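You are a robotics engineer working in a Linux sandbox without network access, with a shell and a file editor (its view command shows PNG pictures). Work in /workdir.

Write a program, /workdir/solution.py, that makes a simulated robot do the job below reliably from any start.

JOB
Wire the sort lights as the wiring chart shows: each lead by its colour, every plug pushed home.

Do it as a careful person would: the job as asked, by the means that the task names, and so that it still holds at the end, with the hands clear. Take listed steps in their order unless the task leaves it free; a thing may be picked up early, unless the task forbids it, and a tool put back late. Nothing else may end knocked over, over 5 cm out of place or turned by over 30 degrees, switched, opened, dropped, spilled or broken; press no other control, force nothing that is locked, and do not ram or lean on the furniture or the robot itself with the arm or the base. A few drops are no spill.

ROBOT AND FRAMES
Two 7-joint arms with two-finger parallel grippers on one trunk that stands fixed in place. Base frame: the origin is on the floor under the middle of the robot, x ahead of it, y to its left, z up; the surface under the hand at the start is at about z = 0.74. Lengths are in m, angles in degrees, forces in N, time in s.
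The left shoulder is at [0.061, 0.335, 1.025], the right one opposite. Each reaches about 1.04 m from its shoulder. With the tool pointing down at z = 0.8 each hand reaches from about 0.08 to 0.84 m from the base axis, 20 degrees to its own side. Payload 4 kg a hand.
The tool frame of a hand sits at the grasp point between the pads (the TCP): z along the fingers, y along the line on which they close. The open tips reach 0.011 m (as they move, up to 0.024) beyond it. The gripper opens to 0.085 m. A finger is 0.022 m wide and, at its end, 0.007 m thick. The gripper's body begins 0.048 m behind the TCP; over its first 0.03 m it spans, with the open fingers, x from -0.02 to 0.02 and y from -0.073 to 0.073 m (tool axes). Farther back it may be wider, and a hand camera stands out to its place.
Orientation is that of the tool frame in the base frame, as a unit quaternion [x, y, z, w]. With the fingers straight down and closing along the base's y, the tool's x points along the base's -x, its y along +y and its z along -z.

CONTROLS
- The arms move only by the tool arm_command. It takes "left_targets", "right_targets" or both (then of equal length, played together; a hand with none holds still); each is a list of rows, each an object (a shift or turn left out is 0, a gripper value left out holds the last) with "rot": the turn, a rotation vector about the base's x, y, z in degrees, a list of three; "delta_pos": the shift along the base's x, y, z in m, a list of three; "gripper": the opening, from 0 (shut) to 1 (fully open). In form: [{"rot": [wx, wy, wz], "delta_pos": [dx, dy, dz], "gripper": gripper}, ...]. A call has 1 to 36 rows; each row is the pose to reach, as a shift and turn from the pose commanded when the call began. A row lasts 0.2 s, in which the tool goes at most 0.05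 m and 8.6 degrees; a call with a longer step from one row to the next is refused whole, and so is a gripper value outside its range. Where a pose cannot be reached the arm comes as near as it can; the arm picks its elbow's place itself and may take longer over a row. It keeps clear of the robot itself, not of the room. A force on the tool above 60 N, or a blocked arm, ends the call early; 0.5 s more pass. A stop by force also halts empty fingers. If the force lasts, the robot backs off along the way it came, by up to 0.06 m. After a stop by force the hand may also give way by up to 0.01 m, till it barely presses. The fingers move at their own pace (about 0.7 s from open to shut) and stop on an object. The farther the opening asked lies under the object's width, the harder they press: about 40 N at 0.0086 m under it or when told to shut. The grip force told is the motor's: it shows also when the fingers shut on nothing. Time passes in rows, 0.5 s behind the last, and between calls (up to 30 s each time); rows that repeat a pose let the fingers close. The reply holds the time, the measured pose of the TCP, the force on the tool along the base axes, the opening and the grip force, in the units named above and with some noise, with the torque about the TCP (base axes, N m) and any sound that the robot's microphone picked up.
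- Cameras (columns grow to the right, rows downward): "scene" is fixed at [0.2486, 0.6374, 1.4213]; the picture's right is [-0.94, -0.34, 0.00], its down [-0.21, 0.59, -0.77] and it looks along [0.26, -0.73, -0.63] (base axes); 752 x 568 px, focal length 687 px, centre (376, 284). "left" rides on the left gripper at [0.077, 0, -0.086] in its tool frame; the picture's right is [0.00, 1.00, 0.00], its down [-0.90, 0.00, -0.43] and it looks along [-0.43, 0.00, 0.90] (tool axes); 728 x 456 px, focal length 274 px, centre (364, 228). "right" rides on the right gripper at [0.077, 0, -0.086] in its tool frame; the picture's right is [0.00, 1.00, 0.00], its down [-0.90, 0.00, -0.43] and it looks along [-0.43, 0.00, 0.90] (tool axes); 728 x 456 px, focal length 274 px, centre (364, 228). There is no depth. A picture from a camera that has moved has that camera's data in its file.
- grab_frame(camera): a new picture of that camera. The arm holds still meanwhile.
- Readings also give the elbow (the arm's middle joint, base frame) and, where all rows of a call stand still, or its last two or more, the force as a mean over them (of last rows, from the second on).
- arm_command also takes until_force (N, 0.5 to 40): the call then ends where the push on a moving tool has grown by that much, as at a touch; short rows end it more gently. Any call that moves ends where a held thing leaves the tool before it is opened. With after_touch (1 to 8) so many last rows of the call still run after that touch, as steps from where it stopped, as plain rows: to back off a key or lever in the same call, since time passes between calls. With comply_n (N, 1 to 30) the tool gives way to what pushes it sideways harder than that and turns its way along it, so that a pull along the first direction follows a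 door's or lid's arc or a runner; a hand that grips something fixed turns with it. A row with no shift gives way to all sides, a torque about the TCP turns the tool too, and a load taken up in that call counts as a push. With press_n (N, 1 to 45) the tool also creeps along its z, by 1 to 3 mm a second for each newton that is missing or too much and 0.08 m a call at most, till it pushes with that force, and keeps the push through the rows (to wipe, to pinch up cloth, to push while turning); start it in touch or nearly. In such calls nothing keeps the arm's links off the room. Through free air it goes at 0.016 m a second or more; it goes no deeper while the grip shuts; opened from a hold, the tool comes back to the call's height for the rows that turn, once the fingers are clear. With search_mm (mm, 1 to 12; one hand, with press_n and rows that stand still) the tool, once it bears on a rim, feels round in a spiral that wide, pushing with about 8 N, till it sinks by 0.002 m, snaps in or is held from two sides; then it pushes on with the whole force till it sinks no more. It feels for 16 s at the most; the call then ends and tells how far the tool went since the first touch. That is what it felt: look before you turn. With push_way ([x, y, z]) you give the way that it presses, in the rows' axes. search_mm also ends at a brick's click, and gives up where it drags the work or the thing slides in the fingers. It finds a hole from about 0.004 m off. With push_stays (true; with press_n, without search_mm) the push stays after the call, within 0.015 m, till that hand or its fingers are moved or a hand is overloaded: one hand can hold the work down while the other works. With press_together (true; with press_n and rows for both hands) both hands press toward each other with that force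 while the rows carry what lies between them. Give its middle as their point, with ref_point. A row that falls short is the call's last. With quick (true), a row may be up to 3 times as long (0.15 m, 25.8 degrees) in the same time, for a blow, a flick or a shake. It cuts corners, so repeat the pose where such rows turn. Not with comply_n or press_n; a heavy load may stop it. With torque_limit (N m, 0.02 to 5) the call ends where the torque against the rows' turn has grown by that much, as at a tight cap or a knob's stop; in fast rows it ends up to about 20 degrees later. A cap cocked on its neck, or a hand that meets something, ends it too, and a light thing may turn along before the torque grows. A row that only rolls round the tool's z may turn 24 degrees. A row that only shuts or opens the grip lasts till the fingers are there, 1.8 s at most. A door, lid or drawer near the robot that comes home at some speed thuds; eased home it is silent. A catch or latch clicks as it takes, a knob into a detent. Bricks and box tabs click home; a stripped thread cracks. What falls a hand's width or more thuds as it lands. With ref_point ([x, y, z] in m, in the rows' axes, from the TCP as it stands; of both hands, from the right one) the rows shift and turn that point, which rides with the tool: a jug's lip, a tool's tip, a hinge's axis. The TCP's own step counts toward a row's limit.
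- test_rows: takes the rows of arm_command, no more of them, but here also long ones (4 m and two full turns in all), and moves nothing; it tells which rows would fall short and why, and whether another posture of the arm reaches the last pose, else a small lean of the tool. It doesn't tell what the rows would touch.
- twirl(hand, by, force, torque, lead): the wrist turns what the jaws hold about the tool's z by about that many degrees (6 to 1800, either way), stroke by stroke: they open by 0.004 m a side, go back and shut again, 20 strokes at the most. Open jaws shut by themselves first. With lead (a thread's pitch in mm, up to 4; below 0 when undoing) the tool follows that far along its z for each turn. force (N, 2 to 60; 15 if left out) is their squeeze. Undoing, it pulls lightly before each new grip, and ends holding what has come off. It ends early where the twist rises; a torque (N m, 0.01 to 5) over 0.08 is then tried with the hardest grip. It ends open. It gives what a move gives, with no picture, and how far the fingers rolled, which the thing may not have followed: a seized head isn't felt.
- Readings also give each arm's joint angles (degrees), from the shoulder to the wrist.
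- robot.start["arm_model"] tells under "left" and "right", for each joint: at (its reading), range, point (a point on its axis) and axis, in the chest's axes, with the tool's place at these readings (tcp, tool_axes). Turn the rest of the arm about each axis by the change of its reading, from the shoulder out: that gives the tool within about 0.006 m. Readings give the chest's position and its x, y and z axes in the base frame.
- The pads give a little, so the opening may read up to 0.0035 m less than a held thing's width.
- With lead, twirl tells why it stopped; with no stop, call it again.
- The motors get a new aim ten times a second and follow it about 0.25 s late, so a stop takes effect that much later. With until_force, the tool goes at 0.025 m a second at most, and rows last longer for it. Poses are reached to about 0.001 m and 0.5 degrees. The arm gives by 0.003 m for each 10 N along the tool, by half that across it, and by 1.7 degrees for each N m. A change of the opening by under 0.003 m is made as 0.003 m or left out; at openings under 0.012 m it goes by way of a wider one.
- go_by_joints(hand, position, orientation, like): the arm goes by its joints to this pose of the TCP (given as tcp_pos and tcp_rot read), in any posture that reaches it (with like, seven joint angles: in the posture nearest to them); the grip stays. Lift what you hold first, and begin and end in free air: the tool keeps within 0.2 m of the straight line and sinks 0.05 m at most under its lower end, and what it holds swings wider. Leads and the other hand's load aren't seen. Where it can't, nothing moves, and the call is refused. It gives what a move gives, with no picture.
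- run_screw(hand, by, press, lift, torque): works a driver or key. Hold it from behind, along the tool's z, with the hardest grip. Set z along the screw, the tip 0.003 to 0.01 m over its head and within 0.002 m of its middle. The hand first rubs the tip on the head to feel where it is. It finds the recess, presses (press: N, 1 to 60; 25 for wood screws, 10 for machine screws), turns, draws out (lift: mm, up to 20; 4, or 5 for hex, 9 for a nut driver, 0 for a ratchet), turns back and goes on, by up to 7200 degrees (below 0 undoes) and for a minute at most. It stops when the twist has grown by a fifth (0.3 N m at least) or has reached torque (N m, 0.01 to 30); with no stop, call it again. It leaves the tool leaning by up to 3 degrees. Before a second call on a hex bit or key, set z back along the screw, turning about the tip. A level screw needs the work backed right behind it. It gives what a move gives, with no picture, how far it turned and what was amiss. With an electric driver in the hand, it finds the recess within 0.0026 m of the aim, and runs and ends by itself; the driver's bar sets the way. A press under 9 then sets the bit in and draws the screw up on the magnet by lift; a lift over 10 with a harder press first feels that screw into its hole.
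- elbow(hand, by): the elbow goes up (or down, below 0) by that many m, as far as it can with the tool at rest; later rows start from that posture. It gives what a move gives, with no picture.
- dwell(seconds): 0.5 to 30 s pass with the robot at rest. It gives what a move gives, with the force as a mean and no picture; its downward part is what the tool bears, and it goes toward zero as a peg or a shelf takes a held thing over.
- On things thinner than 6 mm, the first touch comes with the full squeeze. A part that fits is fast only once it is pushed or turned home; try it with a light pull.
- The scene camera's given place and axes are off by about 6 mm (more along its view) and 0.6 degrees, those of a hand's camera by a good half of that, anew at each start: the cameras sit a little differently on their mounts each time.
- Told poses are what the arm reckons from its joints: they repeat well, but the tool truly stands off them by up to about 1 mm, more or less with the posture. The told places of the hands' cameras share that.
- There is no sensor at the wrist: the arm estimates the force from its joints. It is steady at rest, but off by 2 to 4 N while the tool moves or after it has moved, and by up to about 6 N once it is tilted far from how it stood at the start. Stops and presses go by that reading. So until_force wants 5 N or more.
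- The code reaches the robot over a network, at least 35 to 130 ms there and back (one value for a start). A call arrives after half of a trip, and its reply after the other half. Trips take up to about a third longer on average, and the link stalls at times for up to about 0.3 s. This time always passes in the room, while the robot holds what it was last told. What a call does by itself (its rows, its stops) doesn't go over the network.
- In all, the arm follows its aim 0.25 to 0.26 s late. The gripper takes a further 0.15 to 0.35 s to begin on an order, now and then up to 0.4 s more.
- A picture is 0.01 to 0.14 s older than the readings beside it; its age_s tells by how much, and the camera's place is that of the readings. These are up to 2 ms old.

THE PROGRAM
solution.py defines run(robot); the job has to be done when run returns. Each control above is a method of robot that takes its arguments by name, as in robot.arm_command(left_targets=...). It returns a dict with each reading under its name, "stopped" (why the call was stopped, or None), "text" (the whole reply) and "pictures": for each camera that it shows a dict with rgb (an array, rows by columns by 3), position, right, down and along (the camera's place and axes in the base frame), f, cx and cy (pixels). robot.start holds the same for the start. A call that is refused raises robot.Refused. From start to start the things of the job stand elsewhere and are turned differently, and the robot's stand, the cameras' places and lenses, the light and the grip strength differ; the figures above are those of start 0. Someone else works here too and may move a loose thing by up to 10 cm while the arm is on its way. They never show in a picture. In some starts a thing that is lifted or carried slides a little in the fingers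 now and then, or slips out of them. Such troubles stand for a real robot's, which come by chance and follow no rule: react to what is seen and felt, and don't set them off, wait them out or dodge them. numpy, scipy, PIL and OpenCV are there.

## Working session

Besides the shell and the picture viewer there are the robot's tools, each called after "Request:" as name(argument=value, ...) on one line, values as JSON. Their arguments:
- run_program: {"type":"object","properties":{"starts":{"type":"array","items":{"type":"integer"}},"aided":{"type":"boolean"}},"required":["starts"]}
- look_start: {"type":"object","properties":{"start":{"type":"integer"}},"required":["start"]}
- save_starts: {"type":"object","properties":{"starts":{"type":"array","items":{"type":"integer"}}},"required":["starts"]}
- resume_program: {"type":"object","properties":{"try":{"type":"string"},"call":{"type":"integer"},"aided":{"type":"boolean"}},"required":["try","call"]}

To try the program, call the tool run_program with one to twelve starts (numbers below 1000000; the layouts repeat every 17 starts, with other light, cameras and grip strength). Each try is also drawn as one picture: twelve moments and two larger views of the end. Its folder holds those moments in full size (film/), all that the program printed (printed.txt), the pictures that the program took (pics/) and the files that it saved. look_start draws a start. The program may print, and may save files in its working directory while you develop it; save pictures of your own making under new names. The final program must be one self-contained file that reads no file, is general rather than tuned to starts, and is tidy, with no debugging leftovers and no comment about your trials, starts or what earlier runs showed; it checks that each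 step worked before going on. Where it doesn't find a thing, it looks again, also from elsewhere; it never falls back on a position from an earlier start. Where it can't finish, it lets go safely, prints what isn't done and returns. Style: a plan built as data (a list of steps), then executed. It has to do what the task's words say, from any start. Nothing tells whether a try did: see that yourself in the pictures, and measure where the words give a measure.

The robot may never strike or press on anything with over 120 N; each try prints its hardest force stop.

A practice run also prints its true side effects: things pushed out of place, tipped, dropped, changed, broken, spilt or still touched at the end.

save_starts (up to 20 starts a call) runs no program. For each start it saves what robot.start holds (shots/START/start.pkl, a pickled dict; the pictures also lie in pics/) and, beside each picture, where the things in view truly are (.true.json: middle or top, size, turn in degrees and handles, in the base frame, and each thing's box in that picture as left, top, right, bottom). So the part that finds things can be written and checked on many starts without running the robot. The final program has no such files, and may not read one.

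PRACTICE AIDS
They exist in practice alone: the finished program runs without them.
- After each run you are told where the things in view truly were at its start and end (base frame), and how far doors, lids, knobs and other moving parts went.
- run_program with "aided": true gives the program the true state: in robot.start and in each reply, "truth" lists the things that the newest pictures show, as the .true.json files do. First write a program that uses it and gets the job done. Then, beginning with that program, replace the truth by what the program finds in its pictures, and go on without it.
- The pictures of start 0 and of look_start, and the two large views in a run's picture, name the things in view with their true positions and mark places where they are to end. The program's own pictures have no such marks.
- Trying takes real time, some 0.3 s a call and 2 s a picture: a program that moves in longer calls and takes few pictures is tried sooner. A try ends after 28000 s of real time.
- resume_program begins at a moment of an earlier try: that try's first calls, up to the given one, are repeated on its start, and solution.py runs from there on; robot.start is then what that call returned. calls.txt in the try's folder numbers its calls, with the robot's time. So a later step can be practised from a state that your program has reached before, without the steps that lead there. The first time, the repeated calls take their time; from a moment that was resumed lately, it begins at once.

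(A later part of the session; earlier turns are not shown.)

```bash
cd /workdir && cat build.sh && wc -l parts/* && cat parts/p0_head.py parts/p1_robot.py parts/p2_view.py
```

```text
#!/bin/bash
# ./build.sh [final]
cd /workdir
if [ "$1" = final ]; then cat parts/p*.py | grep -v '# dev$' > solution.py; else cat parts/p*.py > solution.py; fi
python -c "import ast;ast.parse(open('/workdir/solution.py').read())" && wc -l solution.py
   97 parts/p0_head.py
  201 parts/p1_robot.py
   93 parts/p2_view.py
   95 parts/p3_sockets.py
  213 parts/p4_plugs.py
   92 parts/p5_grasp.py
  399 parts/p6_job.py
   87 parts/p7_plan.py
 1277 total
"""Wire the sort lights as the wiring chart shows.

The hand cameras find the row of boxes and are calibrated on its sockets. Then each plug is picked up,
lined up with its socket, felt into it, pushed home and inspected.
"""
from collections import namedtuple
from functools import cached_property
from itertools import combinations, permutations, product

import cv2
import numpy as np
from scipy import ndimage
from scipy.optimize import least_squares
from scipy.spatial.transform import Rotation
import sys; sys.path.insert(0, '/workdir'); from devlog import LOG  # dev

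# ---------------------------------------------------------------------------------------------------
# The job and its things. Lengths are in m, angles in degrees and forces in N.
# ---------------------------------------------------------------------------------------------------

CHART = {
    "red": ("SUPPLY DC", "CONTROLLER POWER"),
    "grey": ("READER DATA", "CONTROLLER SCAN"),
    "yellow": ("CONTROLLER LINE", "LAMP A IN"),
    "white": ("LAMP A OUT", "LAMP B IN"),
}

# Width and height of a plug's body, length of its nose, and width and height of its socket's opening.
Kind = namedtuple("Kind", "width height nose hole is_round")
BARREL = Kind(0.013, 0.013, 0.010, (0.0065, 0.0065), True)
USB = Kind(0.017, 0.011, 0.009, (0.013, 0.0055), False)
RJ45 = Kind(0.017, 0.014, 0.013, (0.0127, 0.009), False)
KINDS = {"red": BARREL, "grey": USB, "yellow": RJ45, "white": RJ45}
BODY = 0.030
SLEEVE, SLEEVE_WIDTH, LEAD_WIDTH = 0.010, 0.007, 0.004

# The leads' colours (red, green, blue) as multiples of the table's.
SHADES = {"red": (1.03, 0.34, 0.38), "grey": (0.93, 1.03, 1.28), "yellow": (1.46, 1.31, 0.52),
          "white": (1.41, 1.52, 1.77)}

# How far to the left of lamp B's socket each socket is looked for.
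SOCKETS = {
    "SUPPLY DC": 0.635, "READER DATA": 0.510, "CONTROLLER POWER": 0.400, "CONTROLLER SCAN": 0.340,
    "CONTROLLER LINE": 0.280, "LAMP A IN": 0.185, "LAMP A OUT": 0.125, "LAMP B IN": 0.0,
}
LEAD_OF = {socket: colour for colour, ends in CHART.items() for socket in ends}
ROW_ENDS = (-0.055, 0.678)
LAMP_PITCH = 0.155
BOX_HEIGHT = 0.085
SOCKET_HEIGHT = 0.040
TABLE = 0.74

TILT = 15.0
UP = np.array([0.0, 0.0, 1.0])


class Setback(Exception):
    """A step did not work out; it may be tried anew."""


def unit(vector):
    return vector / np.linalg.norm(vector)


def heading(yaw):
    return np.array([np.cos(np.radians(yaw)), np.sin(np.radians(yaw)), 0.0])


def yaw_of(vector):
    return float(np.degrees(np.arctan2(vector[1], vector[0])))


def wrap(angle):
    return (angle + 180.0) % 360.0 - 180.0


def ramp(value, span):
    return np.clip(value / span, 0.0, 1.0)


def frame(yaw, pitch=0.0, roll=0.0):
    """Axes (ahead, left, up) as columns; a positive pitch lifts the nose."""
    return Rotation.from_euler("ZYX", [yaw, -pitch, roll], degrees=True).as_matrix()


def tool_axes(yaw, tilt=TILT):
    """The tool pointing down and, by tilt, ahead, with its camera trailing."""
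    return frame(yaw, tilt) @ np.diag([-1.0, 1.0, -1.0])


def turn_between(axes, to):
    return Rotation.from_matrix(to @ axes.T).as_rotvec(degrees=True)


def turned(axes, turn):
    return Rotation.from_rotvec(turn, degrees=True).as_matrix() @ axes


# ---------------------------------------------------------------------------------------------------
# The robot
# ---------------------------------------------------------------------------------------------------

FULL_OPENING = 0.085
WRIST_LENGTH = 0.31


def tip_reach(opening):
    """How far the fingertips stand out beyond the TCP."""
    return 0.024 - 0.013 * ((opening - 0.010) / 0.075) ** 2


def finger_outline(opening):
    """Corners of the finger on the tool's +y side with its links, in the tool frame."""
    half, tip = opening / 2, tip_reach(opening)
    profile = [(0.011, half, tip), (0.011, half + 0.007, tip), (0.011, half + 0.013, tip - 0.012),
               (0.011, half, tip - 0.038), (0.014, half + 0.034, tip - 0.052),
               (0.020, 0.058 + 0.18 * opening, -0.075), (0.020, 0.005, -0.075)]
    return np.array([(sign * x, y, z) for x, y, z in profile for sign in (1, -1)])


class Chain:
    """An arm's kinematics, for choosing a posture before the arm is moved."""

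    def __init__(self, model, chest, chest_axes):
        chest_axes = np.array(chest_axes, float).T
        self.rest = np.radians(model["at"])
        self.limits = np.array(model["range"])
        self.points = np.array(model["point"]) @ chest_axes.T + chest
        self.axes = np.array([unit(chest_axes @ axis) for axis in model["axis"]])
        self.tcp = chest_axes @ model["tcp"] + chest
        self.tool = chest_axes @ np.array(model["tool_axes"]).T

    def forward(self, joints):
        """The tool's place and axes, and a point and the direction of each joint's axis."""
        turns = Rotation.from_rotvec(self.axes * (joints - self.rest)[:, None]).as_matrix()
        turn, shift, points, axes = np.eye(3), np.zeros(3), [], []
        for own, point, axis in zip(turns, self.points, self.axes):
            points.append(turn @ point + shift)
            axes.append(turn @ axis)
            shift = shift + turn @ (point - own @ point)
            turn = turn @ own
        return turn @ self.tcp + shift, turn @ self.tool, np.array(points), np.array(axes)

    def solve(self, pos, axes, swing, joints):
        """Joint angles and elbow for a pose, the elbow swung that far to the left; None if out of reach."""
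        left = unit(np.cross(UP, pos - WRIST_LENGTH * axes[:, 2] - self.points[1]))
        for _ in range(30):
            tcp, tool, points, joint_axes = self.forward(joints)
            miss = np.r_[pos - tcp, 0.3 * np.radians(turn_between(tool, axes)),
                         swing - left @ (points[3] - points[1])]
            if np.abs(miss).max() < 5e-4:
                return joints, points[3]
            slope = np.vstack([np.cross(joint_axes, tcp - points).T, 0.3 * joint_axes.T,
                               np.cross(joint_axes, points[3] - points) @ left * (np.arange(7) < 3)])
            step = slope.T @ np.linalg.solve(slope @ slope.T + 1e-4 * np.eye(7), miss)
            joints = joints + step * min(1.0, 0.5 / np.abs(step).max())
        return None

    def posture(self, poses, elbow_span, present):
        """The best joint angles at the first pose for going on through the others, or None.

        The last joint's stops lie where the tool heads as the forearm does, so a path has to stay on one side
        of them. The wrist also has to stay bent, and the elbow within its span of y.
        """
        best = (-np.inf, None)
        for swing in (0.0, 0.06, -0.06, 0.12, -0.12, 0.18, -0.18, 0.23, -0.23):
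            joints, path = self.rest, []
            for pos, axes in poses:
                found = self.solve(pos, axes, swing, joints)
                if found is None or not elbow_span[0] < found[1][1] < elbow_span[1]:
                    break
                joints = found[0]
                path.append(np.degrees(joints))
            else:
                path = np.array(path)
                path += wrap(path[0]) - path[0]
                spare = min((path - self.limits[:, 0]).min(), (self.limits[:, 1] - path).min(),
                            path[:, 5].min() - 10.0, path[:, 3].min() - 20.0)
                merit = min(spare, 25.0) - 30.0 * abs(swing) - 0.02 * abs(path[0, 6] - present[6])
                if spare > 2.0 and merit > best[0]:
                    best = (merit, path[0])
        return best[1]


class Arm:
    """One arm with its hand and camera. It keeps count of the commanded pose, which the rows start from."""

    def __init__(self, robot, side):
        self.robot, self.side = robot, side
        self.reply = start = robot.start
        self.chain = Chain(start["arm_model"][side], np.array(start["chest position"]), start["chest axes"])
        self.aim_pos, self.aim_axes = self.pos, self.axes
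        self.mount = np.zeros(6)
        self.row, self.sockets = None, {}
        self.heard_snap = False

    @property
    def pos(self):
        return np.array(self.reply[self.side + "_tcp_pos"])

    @property
    def axes(self):
        return Rotation.from_quat(self.reply[self.side + "_tcp_rot"]).as_matrix()

    @property
    def force(self):
        return np.array(self.reply[self.side + "_wrist_force"])

    @property
    def joints(self):
        return self.reply[self.side + "_joint angles"]

    @property
    def opening(self):
        return self.reply[self.side + "_gripper_width"]

    def play(self, poses, opening=None, **options):
        """Runs one call whose rows are the given poses."""
        rows = [{"delta_pos": (pos - self.aim_pos).tolist(), "rot": turn_between(self.aim_axes, axes).tolist()}
                for pos, axes in poses]
        if opening is not None:
            rows[0]["gripper"] = opening / FULL_OPENING
        try:
            self.reply = self.robot.arm_command(**{self.side + "_targets": rows}, **options)
        except self.robot.Refused as refusal:
            raise Setback(f"the {self.side} arm cannot make its move: {refusal}") from None
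        LOG.reply(self)  # dev
        self.heard_snap |= any(line.startswith("heard") and "snap" in line for line in self.reply["text"].splitlines())
        self.aim_pos, self.aim_axes = (self.pos, self.axes) if self.reply["stopped"] else poses[-1]

    def line_to(self, pos, axes, step, turn_step=6.0):
        turn = turn_between(self.aim_axes, axes)
        count = int(max(np.linalg.norm(pos - self.aim_pos) / step, np.linalg.norm(turn) / turn_step)) + 1
        return [(self.aim_pos + share * (pos - self.aim_pos), turned(self.aim_axes, share * turn))
                for share in np.arange(1, count + 1) / count]

    def move(self, pos, axes=None, step=0.03, opening=None):
        """Goes in a straight line through free air, and checks that the tool got there."""
        axes = self.aim_axes if axes is None else axes
        for _ in range(2):
            poses = self.line_to(pos, axes, step)
            for first in range(0, len(poses), 36):
                self.play(poses[first:first + 36], opening)
                if self.reply["stopped"]:
                    raise Setback(f"the {self.side} hand was {self.reply['stopped']}")
            if np.linalg.norm(self.pos - pos) < 0.004 and np.linalg.norm(turn_between(self.axes, axes)) < 2.0:
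                return
            LOG("   SHORT", ((self.pos - pos) * 1e3).round(1), turn_between(axes, self.axes).round(1), self.force, np.round(self.joints))  # dev
            if np.linalg.norm(self.force) > 10:
                self.relax()
                raise Setback(f"the {self.side} hand met something")
            self.aim_pos, self.aim_axes = self.pos, self.axes
        raise Setback(f"the {self.side} hand fell short of its aim")

    def place(self, pos, axes):
        """Moves, then takes out what the joints' friction has left over."""
        self.move(pos, axes, step=0.01)
        for _ in range(3):
            if np.linalg.norm(pos - self.pos) < 0.0005:
                break
            self.play([(self.aim_pos + pos - self.pos, turned(self.aim_axes, turn_between(self.axes, axes)))])

    def lower(self, pos, axes):
        """Comes down gently, and tells whether the tool got there without meeting anything."""
        self.play(self.line_to(pos, axes, 0.005), until_force=10)
        return self.pos[2] < pos[2] + 0.002

    def relax(self):
        """Takes the strain out of the arm without moving the tool."""
        self.play(self.line_to(self.pos, self.axes, 0.005, 1.0))
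        for _ in range(3):
            if np.linalg.norm(self.force) < 5:
                break
            self.play(self.line_to(self.aim_pos + 0.0003 * self.force, self.aim_axes, 0.005))
        self.aim_pos, self.aim_axes = self.pos, self.axes

    def grip(self, opening):
        self.play([(self.aim_pos, self.aim_axes)], opening)

    def take_posture(self, pos, axes, joints):
        try:
            self.reply = self.robot.go_by_joints(
                hand=self.side, position=pos.tolist(), orientation=Rotation.from_matrix(axes).as_quat().tolist(),
                like=joints.tolist())
        except self.robot.Refused as refusal:
            raise Setback(f"the {self.side} arm cannot take its posture: {refusal}") from None
        LOG.reply(self)  # dev
        if self.reply["stopped"] or np.linalg.norm(self.pos - pos) > 0.004:
            self.aim_pos, self.aim_axes = self.pos, self.axes
            raise Setback(f"the {self.side} arm did not reach its posture")
        self.aim_pos, self.aim_axes = pos, axes

    def look(self):
        self.reply = self.robot.dwell(seconds=0.5)
        picture = self.robot.grab_frame(camera=self.side)["pictures"][self.side]
        LOG.picture(self, picture)  # dev
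        return View(picture, self.mount, self.pos, self.axes, self.opening)


# ---------------------------------------------------------------------------------------------------
# Pictures
# ---------------------------------------------------------------------------------------------------

class View:
    """A hand camera's picture. mount is that camera's error (shift, turn), shared by all its pictures."""

    def __init__(self, picture, mount, tool_pos, tool_axes, opening):
        self.rgb = np.asarray(picture["rgb"], np.float32)
        self.told_pos = np.array(picture["position"])
        self.told_axes = Rotation.from_matrix(np.column_stack(
            [picture["right"], picture["down"], picture["along"]])).as_matrix()
        self.focal = picture["f"]
        self.centre = np.array([picture["cx"], picture["cy"]]) - 0.5
        self.mount = mount
        self.tool_pos, self.tool_axes, self.opening = tool_pos, tool_axes, opening

    def pose(self, mount=None):
        mount = self.mount if mount is None else mount
        return (self.told_pos + self.told_axes @ mount[:3],
                self.told_axes @ Rotation.from_rotvec(mount[3:]).as_matrix())

    def project(self, points, mount=None):
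        pos, axes = self.pose(mount)
        local = (points - pos) @ axes
        return self.centre + self.focal * local[..., :2] / np.maximum(local[..., 2:], 1e-3)

    def sample(self, points, image=None):
        """The picture's values at a grid of points in the room; 0 outside the picture."""
        pixels = self.project(points).astype(np.float32)
        return cv2.remap(self.rgb if image is None else image, pixels[..., 0], pixels[..., 1], cv2.INTER_LINEAR)

    @cached_property
    def smooth(self):
        return cv2.GaussianBlur(self.rgb, (0, 0), 0.8)

    @cached_property
    def clear(self):
        """1 where the picture is well away from the fingers and its own border, else 0."""
        clear = np.ones(self.rgb.shape[:2], np.uint8)
        for side in (1, -1):
            corners = self.tool_pos + (finger_outline(self.opening) * [1, side, 1]) @ self.tool_axes.T
            cv2.fillConvexPoly(clear, cv2.convexHull(np.round(self.project(corners)).astype(np.int32)), 0)
        return (ndimage.distance_transform_edt(np.pad(clear, 1))[1:-1, 1:-1] > 5).astype(np.float32)


def grid(origin, down, downs, right, rights):
    """Points for a picture of a plane: its rows run along down, its columns along right."""
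    return origin + np.multiply.outer(downs, down)[:, None] + np.multiply.outer(rights, right)[None]


def spread(reach, step):
    count = int(round(reach / step))
    return np.arange(-count, count + 1) * step


class Row:
    """The row of boxes: the foot of lamp B's front under its socket, and the heading into the fronts."""

    def __init__(self, foot, yaw):
        self.foot, self.yaw = foot, yaw
        self.ahead, self.left = heading(yaw), heading(yaw + 90.0)

    def point(self, ahead, left, up):
        return self.foot + ahead * self.ahead + left * self.left + up * UP

    def local(self, points):
        return (points - self.foot) @ frame(self.yaw)

    def socket(self, name):
        return self.point(0.0, SOCKETS[name], SOCKET_HEIGHT)


def find_row(view):
    """Finds the row roughly, by the front feet of the green and the blue lamp."""
    step = 0.002
    plane = grid(TABLE * UP, heading(0), np.arange(0.35, 0.95, step), heading(90), np.arange(-0.8, 0.5, step))
    red, green, blue = np.moveaxis(view.sample(plane, view.smooth), -1, 0)
    feet = []
    for mask in (green > 1.3 * np.maximum(red, blue) + 3, (blue > 1.6 * red + 3) & (blue > 1.25 * green)):
        labels, count = ndimage.label(ndimage.binary_opening(mask, iterations=2))
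        blobs = [plane[labels == label] for label in range(1, count + 1)]
        blobs = [blob for blob in blobs if len(blob) * step ** 2 > 0.004]
        if not blobs:
            return None
        blob = min(blobs, key=lambda points: points[:, 0].min())
        near = np.percentile(blob[:, 0], 0.5)
        feet.append(np.array([near, blob[blob[:, 0] < near + 0.015, 1].mean(), TABLE]))
    if abs(np.linalg.norm(feet[0] - feet[1]) - LAMP_PITCH) > 0.02:
        return None
    return Row(feet[1], yaw_of(feet[0] - feet[1]) - 90.0)
```

```bash
cd /workdir && cat parts/p3_sockets.py parts/p4_plugs.py
```

```text
# ---------------------------------------------------------------------------------------------------
# Finding the sockets, and with them the error of a hand camera's mount
# ---------------------------------------------------------------------------------------------------

FACE_STEP = 0.00025
RIM = 0.0009
MOUNT_SPREAD = np.r_[0.004, 0.004, 0.008, np.radians([0.5, 0.5, 0.5])]


def socket_patterns(kind, blur):
    """A socket's opening and rim as seen from the front."""
    across, down = np.meshgrid(*(spread(size / 2 + 0.0035, FACE_STEP) for size in kind.hole))
    if kind.is_round:
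        outside = np.hypot(across, down) - kind.hole[0] / 2
    else:
        outside = np.maximum(np.abs(across) - kind.hole[0] / 2, np.abs(down) - kind.hole[1] / 2)
    opening, with_rim = (np.clip(0.5 - (outside - grown) / FACE_STEP, 0, 1) for grown in (0.0, RIM))
    patterns = [ndimage.gaussian_filter(pattern, blur / FACE_STEP) for pattern in (opening, with_rim - opening)]
    return np.array([pattern - pattern.mean() for pattern in patterns], np.float32)


def socket_likeness(view, row, name, place, reach):
    """How much the box front looks like that socket (0 to 1) at shifts down and to the right of a place."""
    kind = KINDS[LEAD_OF[name]]
    line = view.pose()[0] - place
    pixel = np.linalg.norm(line) / view.focal
    slant = np.abs(unit(line) @ row.ahead) / np.hypot(unit(line) @ row.ahead, unit(line) @ np.array([row.left, UP]).T)
    if pixel > 0.0011 or slant.min() < 0.33:
        return None
    patterns = socket_patterns(kind, 0.8 * pixel / slant)
    width, height = (reach + size / 2 + 0.0035 for size in kind.hole)
    points = grid(place, -UP, spread(height, FACE_STEP), -row.left, spread(width, FACE_STEP))
    patch = view.sample(points).mean(axis=-1)
    seen = view.sample(points, view.clear)
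    window = np.ones(patterns.shape[1:], np.float32)
    total, squares, cover, *overlaps = (cv2.matchTemplate(image, pattern, cv2.TM_CCORR) for image, pattern in (
        (patch - patch.mean(), window), ((patch - patch.mean()) ** 2, window), (seen, window),
        (patch, patterns[0]), (patch, patterns[1])))
    flat = patterns.reshape(2, -1)
    opening, rim = np.tensordot(np.linalg.inv(flat @ flat.T), overlaps, 1)
    share = (opening * overlaps[0] + rim * overlaps[1]) / (squares - total ** 2 / window.size + window.size)
    return share * (rim > opening + 4) * (opening < 0.4 * rim.clip(min=0) + 2) * (cover > 0.999 * window.size)


def peak(scores, step):
    """The highest score, and its place (rows, columns) measured from the middle; None if it is cut off."""
    at = np.array(np.unravel_index(scores.argmax(), scores.shape))
    if at.min() == 0 or (at + 1 == scores.shape).any():
        return 0.0, None
    lines = scores[at[0] - 1:at[0] + 2, at[1]], scores[at[0], at[1] - 1:at[1] + 2]
    if np.min(lines) <= 0:
        return 0.0, None
    fine = [0.5 * (before - after) / min(before - 2 * top + after, -1e-9) for before, top, after in lines]
    return scores.max(), (at + fine - (np.array(scores.shape) - 1) / 2) * step


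def sight_sockets(view, row, places, reach, together=False, least=0.5):
    """The pixels at which the view shows sockets, looked for near their places, singly or as one pattern."""
    maps = {name: socket_likeness(view, row, name, place, reach) for name, place in places.items()}
    maps = {name: scores for name, scores in maps.items() if scores is not None}
    if together and maps:
        size = min(min(scores.shape) for scores in maps.values())
        pattern = sum(ndimage.maximum_filter(scores[:size, :size], 17) ** 2 for scores in maps.values())
        shift = peak(ndimage.gaussian_filter(pattern, 4), FACE_STEP)[1]
        if shift is None:
            return {}
        moved = {name: places[name] - shift[0] * UP - shift[1] * row.left for name in maps}
        return sight_sockets(view, row, moved, 0.005)
    pixels = {}
    for name, scores in maps.items():
        score, shift = peak(scores, FACE_STEP)
        if score > least:
            pixels[name] = view.project(places[name] - shift[0] * UP - shift[1] * row.left)
    return pixels


def adjust(sightings, row):
    """Fits the camera's mount and the sockets' places to the sightings (view, socket, pixel)."""
    names = list(SOCKETS)

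    def unpack(values):
        fitted = Row(row.foot + values[6:9], row.yaw + values[9])
        return values[:6], fitted, {name: fitted.socket(name) + own
                                    for name, own in zip(names, values[10:].reshape(-1, 3))}

    def misses(values):
        mount, _, places = unpack(values)
        pixels = np.array([view.project(places[name], mount) - pixel for view, name, pixel in sightings]) / 0.4
        softened = pixels / (1 + (pixels ** 2).sum(axis=1, keepdims=True) / 9) ** 0.4
        return np.r_[softened.ravel(), values / spreads]

    spreads = np.r_[MOUNT_SPREAD, 0.02, 0.02, 0.0005, 2.0, np.tile([0.001, 0.001, 0.0003], len(names))]
    return unpack(least_squares(misses, np.zeros(len(spreads)), x_scale=spreads).x)


# ---------------------------------------------------------------------------------------------------
# Finding the plugs
# ---------------------------------------------------------------------------------------------------

MAP_STEP = 0.001

# A plug: the middle of its body, and its axes (nose, left, up).
Plug = namedtuple("Plug", "colour centre axes")


def lying(colour, place, yaw):
    return Plug(colour, np.r_[place[:2], TABLE + KINDS[colour].height / 2], frame(yaw))


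def hue(rgb):
    """Colour apart from brightness."""
    return rgb / (rgb.mean(axis=-1, keepdims=True) + 0.02) - 1.0


def plug_parts(kind):
    """Points on a plug's body, and on its sleeve with the start of the lead, in the plug's frame."""
    angles = np.radians(np.arange(7.5, 360, 15))
    circle = np.column_stack([np.zeros_like(angles), np.cos(angles), np.sin(angles)])
    edge = 0.0012
    core = 0 if kind.is_round else np.sign(circle) * [0, kind.width / 2 - edge, kind.height / 2 - edge]
    radius = kind.width / 2 if kind.is_round else edge
    body = [core + circle * (radius - edge * (1 - np.cos(angle))) + [end * (BODY / 2 - edge * (1 - np.sin(angle))), 0, 0]
            for end in (1, -1) for angle in np.radians([0, 45, 90])]
    tail = [circle * radius - [BODY / 2 + back, 0, 0] for radius, back in ((0.0036, 0.0), (0.0022, SLEEVE + 0.004))]
    return np.vstack(body), np.vstack(tail)


def outline(view, plug, rear_only):
    """Points on the plug's outline as the view sees it (in the plug's frame), and their outward directions."""
    kind = KINDS[plug.colour]
    parts = plug_parts(kind)
    pixels = [view.project(plug.centre + part @ plug.axes.T).astype(np.float32) for part in parts]
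    hulls = [cv2.convexHull(part, returnPoints=False).ravel() for part in pixels]
    points, normals = [], []
    for own, other, count in ((0, 1, 90), (1, 0, 40)):
        corners, shown, rival = parts[own][hulls[own]], pixels[own][hulls[own]], pixels[other][hulls[other]]
        length = np.r_[0, np.cumsum(np.linalg.norm(np.roll(shown, -1, 0) - shown, axis=1))]
        for place in np.interp(np.arange(count) / count * length[-1], length, np.arange(len(length))):
            first, second, share = int(place), (int(place) + 1) % len(shown), place % 1
            pixel = shown[first] + share * (shown[second] - shown[first])
            if cv2.pointPolygonTest(rival, pixel.tolist(), True) < -1:
                points.append(corners[first] + share * (corners[second] - corners[first]))
                normals.append(unit(shown[second] - shown[first])[::-1] * [1, -1])
    points, normals = np.array(points), np.array(normals)
    # The metal nose has much the same hue as a grey or white body, so there is no edge to go by.
    at_nose = (points[:, 0] > BODY / 2 - 0.002) & (np.abs(points[:, 1]) < 0.006) & (not kind.is_round)
    kept = (points[:, 0] > -BODY / 2 - SLEEVE) & (points[:, 0] < -0.012 if rear_only else ~at_nose)
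    return points[kept], normals[kept]


def contrasts(view, tint, plug, moves, gap, rear_only):
    """The tint inside the outline less that outside, for each move (shift and turn in the plug's frame)."""
    points, normals = outline(view, plug, rear_only)
    turns = Rotation.from_rotvec(moves[:, 3:], degrees=True).as_matrix()
    pixels = view.project(plug.centre + (points @ turns.transpose(0, 2, 1) + moves[:, None, :3]) @ plug.axes.T)
    inside, outside = (cv2.remap(tint, (pixels + side * gap * normals).astype(np.float32), None, cv2.INTER_LINEAR)
                       for side in (-1, 1))
    return (inside - outside).mean(axis=1)


def slippage(before, after, held):
    """How far the held plug's rear and front have moved across the camera's view from one picture to the other."""
    kind, shifts = KINDS[held.colour], []
    plug = in_room(held, before.tool_pos, before.tool_axes)
    top, half = kind.height / 2, kind.width / 2
    edges = [np.sqrt(np.linalg.norm(np.gradient(view.smooth, axis=(0, 1)), axis=(0, 3)) + 1) for view in (before, after)]
    for corners in ([[-BODY / 2 + 0.003, half - 0.002, top], [-BODY / 2 - SLEEVE, 0.002 - half, -0.004]],
                    [[BODY / 2 + 0.001, half - 0.002, top + 0.001], [BODY / 2 - 0.012, 0.002 - half, top]]):
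        pixels = np.round(before.project(plug.centre + np.array(corners) @ plug.axes.T)).astype(int)
        (left, upper), (right, lower) = pixels.min(axis=0), pixels.max(axis=0) + 1
        likeness = cv2.matchTemplate(edges[1][upper - 16:lower + 16, left:right], edges[0][upper:lower, left:right],
                                     cv2.TM_CCOEFF_NORMED).ravel()
        shifts.append((likeness.argmax() - 16, likeness.max(), likeness[16]))
    return shifts


# The moves that a fit may make: (shift, turn) in the plug's frame.
ON_TABLE = np.diag([0.001, 0.001, 0.001, 3.0, 3.0, 3.0])[[0, 1, 5]]
WITHOUT_TURNING = ON_TABLE[:2]


class Scene:
    """A view of the table before the boxes, its colours taken relative to the table's own."""

    def __init__(self, view, row):
        self.view, self.row = view, row
        area = grid(row.foot, row.ahead, np.arange(-0.25, -0.02, 0.004), row.left, np.arange(-0.1, 0.75, 0.004))
        self.table = np.median(view.sample(area)[view.sample(area, view.clear) > 0.99], axis=0)
        self.hues = hue(view.smooth / self.table)
        self.tints = {}

    def tint(self, colour):
        """For each pixel, how far (0 to 1) its hue goes from the table's to that of the lead."""
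        if colour not in self.tints:
            aim = hue(np.array(SHADES[colour]))
            share = self.hues @ aim / (aim @ aim)
            astray = np.linalg.norm(self.hues - share[..., None] * aim, axis=-1) / np.linalg.norm(aim)
            self.tints[colour] = (np.clip(share, 0, 1) * np.exp(-(astray / 0.5) ** 4)).astype(np.float32)
        return self.tints[colour]

    def colour_of(self, plug):
        """The lead whose shade is nearest to that of the plug's top."""
        ahead, left, up = plug.axes.T
        top = grid(plug.centre + up * KINDS[plug.colour].height / 2,
                   ahead, spread(0.009, MAP_STEP), left, spread(0.003, MAP_STEP))
        around = grid(plug.centre, ahead, spread(0.03, 0.002), left, spread(0.04, 0.002))
        bare = (np.linalg.norm(self.view.sample(around, self.hues), axis=-1) < 0.08) & (
            self.view.sample(around, self.view.clear) > 0.99)
        table = np.median(self.view.sample(around)[bare], axis=0) if bare.sum() > 50 else self.table
        shade = np.log(np.median(self.view.sample(top), axis=(0, 1)) / table + 0.01)
        return min(SHADES, key=lambda colour: np.linalg.norm(shade - np.log(SHADES[colour])))

    def loose_plugs(self, colour):
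        """The plugs of that colour which lie on the table, the clearest first."""
        view, tint = self.view, self.tint(colour)
        plane = grid(self.row.point(0, 0, KINDS[colour].height / 2), self.row.ahead,
                     np.arange(-0.30, -0.004, MAP_STEP), self.row.left, np.arange(-0.24, 0.88, MAP_STEP))
        depth = ndimage.distance_transform_edt(view.sample(plane, tint * view.clear) > 0.5) * MAP_STEP
        stout = (depth > 0.0045) & (ndimage.maximum_filter(depth, 31) < 0.017)
        bulk = ndimage.gaussian_filter(depth * stout, 4)
        found = []
        for place in plane[stout & (bulk == ndimage.maximum_filter(bulk, 13))]:
            guesses = [self.fit(lying(colour, place, yaw), ON_TABLE, (6,)) for yaw in range(0, 360, 30)]
            guesses.sort(key=self.match, reverse=True)
            guesses = [self.fit(plug, ON_TABLE, (3, 1.5, 0.6)) for plug in guesses[:3]]
            found.append(max(((self.match(plug), plug) for plug in guesses), key=lambda pair: pair[0]))
        plugs = []
        for score, plug in sorted(found, key=lambda pair: -pair[0]):
            if (score > 0.6 and self.row.local(plug.centre)[0] < -0.005 and self.colour_of(plug) == colour
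                    and all(np.linalg.norm(plug.centre - other.centre) > 0.012 for other in plugs)):
                plugs.append(plug)
        return plugs

    def pixels_per_metre(self, plug):
        return self.view.focal / np.linalg.norm(plug.centre - self.view.told_pos)

    def fit(self, plug, freedoms, reaches, rear_only=False):
        """Moves the plug, by ever smaller steps, till its outline best encloses its tint."""
        steps = np.array(list(product(np.linspace(-1, 1, 7), repeat=len(freedoms)))) @ freedoms
        for reach in reaches:
            gap = max(1.2, 0.0003 * reach * self.pixels_per_metre(plug))
            scores = contrasts(self.view, self.tint(plug.colour), plug, steps * reach, gap, rear_only)
            move = steps[scores.argmax()] * reach
            plug = Plug(plug.colour, plug.centre + plug.axes @ move[:3], plug.axes @ turned(np.eye(3), move[3:]))
        return plug

    def match(self, plug, rear_only=False):
        """How well (0 to 1) the plug's outline encloses its tint, and a lead of that tint follows."""
        gap = max(2.0, 0.0015 * self.pixels_per_metre(plug))
        contrast = contrasts(self.view, self.tint(plug.colour), plug, np.zeros((1, 6)), gap, rear_only)[0]
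        return 0.8 * contrast + 0.2 * self.lead_behind(plug)

    def lead_behind(self, plug):
        ahead, left, _ = plug.axes.T
        behind = grid(plug.centre, -ahead, np.arange(0.034, 0.050, 0.002), left, spread(0.010, MAP_STEP))
        before_boxes = self.row.local(behind)[..., 0] < -0.012
        return (self.view.sample(behind, self.tint(plug.colour)) * before_boxes).max(axis=1).mean()

    def course(self, plug):
        """Follows the lead from the plug backwards: places on it, each with the lead's heading there."""
        yaw = yaw_of(plug.axes[:, 0])
        place = np.r_[plug.centre[:2], TABLE + LEAD_WIDTH] - (BODY / 2 + SLEEVE) * heading(yaw)
        for _ in range(9):
            yaws = yaw + spread(25, 2.5)
            rays = place - np.multiply.outer(np.arange(0.004, 0.016, 0.002), [heading(each) for each in yaws])
            tints = self.view.sample(rays, self.tint(plug.colour) * self.view.clear).mean(axis=0)
            if tints.max() < 0.35:
                return
            yaw = np.average(yaws, weights=(tints / tints.max()) ** 8)
            place = place - 0.01 * heading(yaw)
            yield place, yaw

    def lead_from(self, plug, bridge=False):
        """The pixels of the plug's lead, as far as it is seen unbroken or is joined up by the bridging pixels."""
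        labels = ndimage.label((self.tint(plug.colour) > 0.35) | bridge, np.ones((3, 3)))[0].astype(np.float32)
        label = cv2.remap(labels, np.float32([[self.view.project(plug.centre)]]), None, cv2.INTER_NEAREST)
        return (labels == label) & (labels > 0)

    def lies_under(self, plugs, other):
        """Whether the lead between two plugs is cut off from sight where the lead of the other plug crosses it."""
        bridge = ndimage.binary_dilation(self.lead_from(other), iterations=2)
        directly, bridged = ((self.lead_from(plugs[0], pixels) & self.lead_from(plugs[-1], pixels)).any()
                             for pixels in (False, bridge))
        return bridged and not directly

    def room(self, plug, other=None, stretch=None):
        """How wide the bare table is on both sides of the plug's body, or of a stretch (place, yaw) of its lead.

        With another plug given, only that one's lead counts.
        """
        view = self.view
        busy = (self.lead_from(other) if other else np.linalg.norm(self.hues, axis=-1) > 0.1) * view.clear
        body = view.project(plug.centre + plug_parts(KINDS[plug.colour])[0] * [1.1, 1.2, 1.1] @ plug.axes.T)
        cv2.fillConvexPoly(busy, cv2.convexHull(np.round(body).astype(np.int32)), 0)
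        place, yaw = stretch or (plug.centre - 0.0025 * plug.axes[:, 0], yaw_of(plug.axes[:, 0]))
        across = spread(0.04, MAP_STEP)
        strip = grid(np.r_[place[:2], TABLE + 0.002], heading(yaw + 90), across, heading(yaw), spread(0.012, MAP_STEP))
        taken = ((view.sample(strip, busy) > 0.5) & (self.row.local(strip)[..., 0] < -0.003)).sum(axis=1) > 1
        beside = np.abs(across) - (SLEEVE_WIDTH if stretch else KINDS[plug.colour].width) / 2
        return beside[taken & (beside > 0.003)].min(initial=0.03)

    def clutter(self, place, colour):
        """The share of the table round a place that is not seen to be bare, that lead apart."""
        patch = grid(place, self.row.ahead, spread(0.035, 0.002), self.row.left, spread(0.03, 0.002))
        bare = ((np.linalg.norm(self.hues, axis=-1) < 0.1) | (self.tint(colour) > 0.2)) * self.view.clear
        return 1.0 - self.view.sample(patch, bare).mean()
```

```bash
cd /workdir && cat parts/p5_grasp.py parts/p7_plan.py
```

```text
# ---------------------------------------------------------------------------------------------------
# Holding a plug
# ---------------------------------------------------------------------------------------------------

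HOVER = 0.05 * UP
CARRY = 0.035 * UP
HOVER_OPENING = 0.035
FINGER_ROOM = 0.0135

# A firm grasp will do for plugging in; any other only for moving the plug to a better place.
Grasp = namedtuple("Grasp", "pos axes opening width is_firm")


def in_hand(plug, tool_pos, tool_axes):
    return Plug(plug.colour, (plug.centre - tool_pos) @ tool_axes, tool_axes.T @ plug.axes)


def in_room(held, tool_pos, tool_axes):
    return Plug(held.colour, tool_pos + tool_axes @ held.centre, tool_axes @ held.axes)


def tool_for(held, plug):
    """The tool's pose that brings the held plug to where the given one is."""
    axes = plug.axes @ held.axes.T
    return plug.centre - axes @ held.centre, axes


def before_socket(row, place, colour, gap):
    """A plug in line with the socket at that place, its body short of the box by gap."""
    return Plug(colour, np.r_[place[:2], TABLE + SOCKET_HEIGHT] - (BODY / 2 + gap) * row.ahead, frame(row.yaw))


def clearance(row, filled, pos, axes, opening):
    """How far the hand, coming from above, stays from the boxes, their lamps and the plugs in the filled sockets."""
    finger = finger_outline(opening)
    finger = np.vstack([finger + share * (np.roll(finger, 2, axis=0) - finger) for share in (0, 0.25, 0.5, 0.75)])
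    palm = [0.04 * heading(yaw) - [0, 0, back] for yaw in range(0, 360, 30) for back in (0.078, 0.1)]
    camera = list(product((0.06, 0.11), (-0.025, 0.025), (-0.075, -0.12)))
    ahead, left, up = row.local(pos + np.vstack([finger, finger * [1, -1, 1], palm, camera]) @ axes.T).T
    gaps = [np.maximum(-ahead, up - BOX_HEIGHT), np.maximum(0.02 - ahead, up - BOX_HEIGHT - 0.042)]
    gaps += [np.max([-BODY - SLEEVE - 0.003 - ahead, np.abs(left - SOCKETS[socket]) - 0.009, up - 0.047], axis=0)
             for socket in filled]
    return np.min(gaps)


def upright_pose(tips, yaw):
    return tips + tip_reach(SLEEVE_WIDTH) * UP, tool_axes(yaw, 0)


def sleeve_pose(plug, tips_below):
    """The pose that has the fingers upright on the sleeve, their front edges just behind the body."""
    ahead = plug.axes[:, 0]
    return upright_pose(plug.centre - (BODY / 2 + 0.0125) * ahead - tips_below * UP, yaw_of(ahead))


def body_grasps(plug, scene):
    width, yaw, room = KINDS[plug.colour].width, yaw_of(plug.axes[:, 0]), scene.room(plug)
    for tilt, skew in ((TILT, 0), (25, 0), (TILT, 12), (25, 12), (25, 25), (35, 25), (35, 40)):
        # Where another lead runs close by, the fingers stand steeper and close above it.
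        tilt, rise = (tilt, 0.0012) if room >= FINGER_ROOM else (tilt - 10, 0.005)
        axes = tool_axes(yaw - skew * np.sign(wrap(yaw - scene.row.yaw)), tilt)
        tip = np.r_[plug.centre[:2], TABLE + rise + 0.011 * np.sin(np.radians(tilt))] - 0.0025 * plug.axes[:, 0]
        opening = width + 2 * np.clip(room - 0.011, 0.003, 0.007) + 0.03 * np.sin(np.radians(skew))
        yield Grasp(tip - tip_reach(width) * axes[:, 2], axes, opening, width, room >= FINGER_ROOM and skew < 20)


def tail_grasps(plug, scene):
    """Grasps on the sleeve, where the fingers cannot slide in a push, and farther back on the lead."""
    pos, axes = sleeve_pose(plug, KINDS[plug.colour].height / 2 - 0.001)
    if scene.room(plug, stretch=(pos, yaw_of(plug.axes[:, 0]))) >= FINGER_ROOM:
        yield Grasp(pos, axes, 0.018, SLEEVE_WIDTH, True)
    for place, yaw in list(scene.course(plug))[1:]:
        if scene.room(plug, stretch=(place, yaw)) >= FINGER_ROOM:
            yield Grasp(*upright_pose(np.r_[place[:2], TABLE + 0.0003], yaw), 0.018, LEAD_WIDTH, False)


def grasps(plug, scene, filled, tail_first):
    """Ways to take a lying plug that keep the hand clear of everything else, the best first."""
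    body, tail = list(body_grasps(plug, scene)), list(tail_grasps(plug, scene))
    ways = [grasp for grasp in (tail + body if tail_first else body + tail)
            if clearance(scene.row, filled, grasp.pos, grasp.axes, grasp.opening) > 0.004]
    return sorted(ways, key=lambda grasp: not grasp.is_firm)


def hover_over(plug, row, filled, axes):
    """The tool's place, with these axes, for a close look at a lying plug."""
    pos = plug.centre - 0.0025 * plug.axes[:, 0] - 0.022 * axes[:, 2] + HOVER
    while clearance(row, filled, pos, axes, HOVER_OPENING) < 0.006:
        pos = pos + 0.005 * UP
    return pos


# ---------------------------------------------------------------------------------------------------
# The plan
# ---------------------------------------------------------------------------------------------------

Step = namedtuple("Step", "action arguments")
TRIES, ROUNDS = 5, 3

GROUNDWORK = [
    Step(Job.find_boxes, ()),
    Step(Job.calibrate, ("right",)),
    Step(Job.calibrate, ("left",)),
]


def hindrance(job, first, later):
    """How much harder the wiring gets if the one socket is wired before the other."""
    colour = LEAD_OF[first]
    if not (job.loose[colour] and job.loose[LEAD_OF[later]]):
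        return 0.0
    scene, other = job.scenes[colour], job.plug_for(later)
    ahead, left, _ = job.row.local(other.centre)
    aside = abs(left - SOCKETS[first])
    behind_plug = ramp(0.075 - aside, 0.02) * ramp(0.075 + ahead, 0.02)
    under_lead = ramp(0.045 - aside, 0.02) * ramp(0.17 + ahead, 0.04)
    near_boxes = ramp(0.06 + ahead, 0.03)
    is_dragged = other.colour != colour and scene.lies_under(job.loose[colour], other)
    is_in_the_way = other.colour != colour and scene.room(job.plug_for(first), other) < FINGER_ROOM + 0.004
    if is_dragged or is_in_the_way: LOG("  rel", first, later, is_dragged, is_in_the_way)  # dev
    return 1.5 * behind_plug + under_lead + 0.2 * near_boxes + 1.5 * is_dragged + 0.5 * is_in_the_way


def wiring_order(job):
    """The sockets still to be wired, in the order in which plugs and leads get least in each other's way."""
    sockets = [socket for socket in SOCKETS if socket not in job.home]
    hindrances = {pair: hindrance(job, *pair) for pair in permutations(sockets, 2)}

    def trouble(order):
        detours = sum(0.15 * (LEAD_OF[one] != LEAD_OF[other]) + 0.1 * abs(SOCKETS[one] - SOCKETS[other])
                      for one, other in zip(order, order[1:]))
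        return detours + sum(hindrances[pair] for pair in combinations(order, 2))

    order = min(permutations(sockets), key=trouble)  # dev
    LOG("order", [socket.split()[-1] if socket != "LAMP B IN" else "BIN" for socket in order], trouble(order), "left", {(a[-4:], b[-4:]): round(float(hindrances[a, b]), 1) for a, b in combinations(order, 2) if hindrances[a, b] > 0.25})  # dev
    return min(permutations(sockets), key=trouble)


def recover(job):
    for _ in range(2):
        try:
            return job.let_go()
        except Setback as setback:
            print(f"let_go: {setback}.")


def execute(job, plan):
    """Runs the steps in turn, each anew after a setback; tells whether all of them worked."""
    all_worked = True
    for step in plan:
        for _ in range(TRIES):
            try:
                LOG("STEP", step.action.__name__, *step.arguments)  # dev
                step.action(job, *step.arguments)
                break
            except Setback as setback:
                print(f"{step.action.__name__} {' '.join(step.arguments)}: {setback}.")
                LOG("SETBACK", setback)  # dev
                recover(job)
        else:
            all_worked = False
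    return all_worked


def run(robot):
    job = Job(robot)
    if execute(job, GROUNDWORK):
        for _ in range(ROUNDS):
            execute(job, [Step(Job.find_plugs, (colour,)) for colour, ends in CHART.items() if set(ends) - job.entered])
            execute(job, [Step(Job.plug_in, (socket,)) for socket in wiring_order(job)])
            execute(job, [Step(Job.inspect, (socket,)) for socket in SOCKETS if socket in job.home])
            if job.home == set(SOCKETS):
                break
    if job.row is not None:
        execute(job, [Step(Job.clear_hands, ())])
    missing = [f"the {LEAD_OF[socket]} plug is not home in {socket}" for socket in SOCKETS if socket not in job.home]
    print("Not done: " + "; ".join(missing) + "." if missing else "All eight plugs are home.")
```

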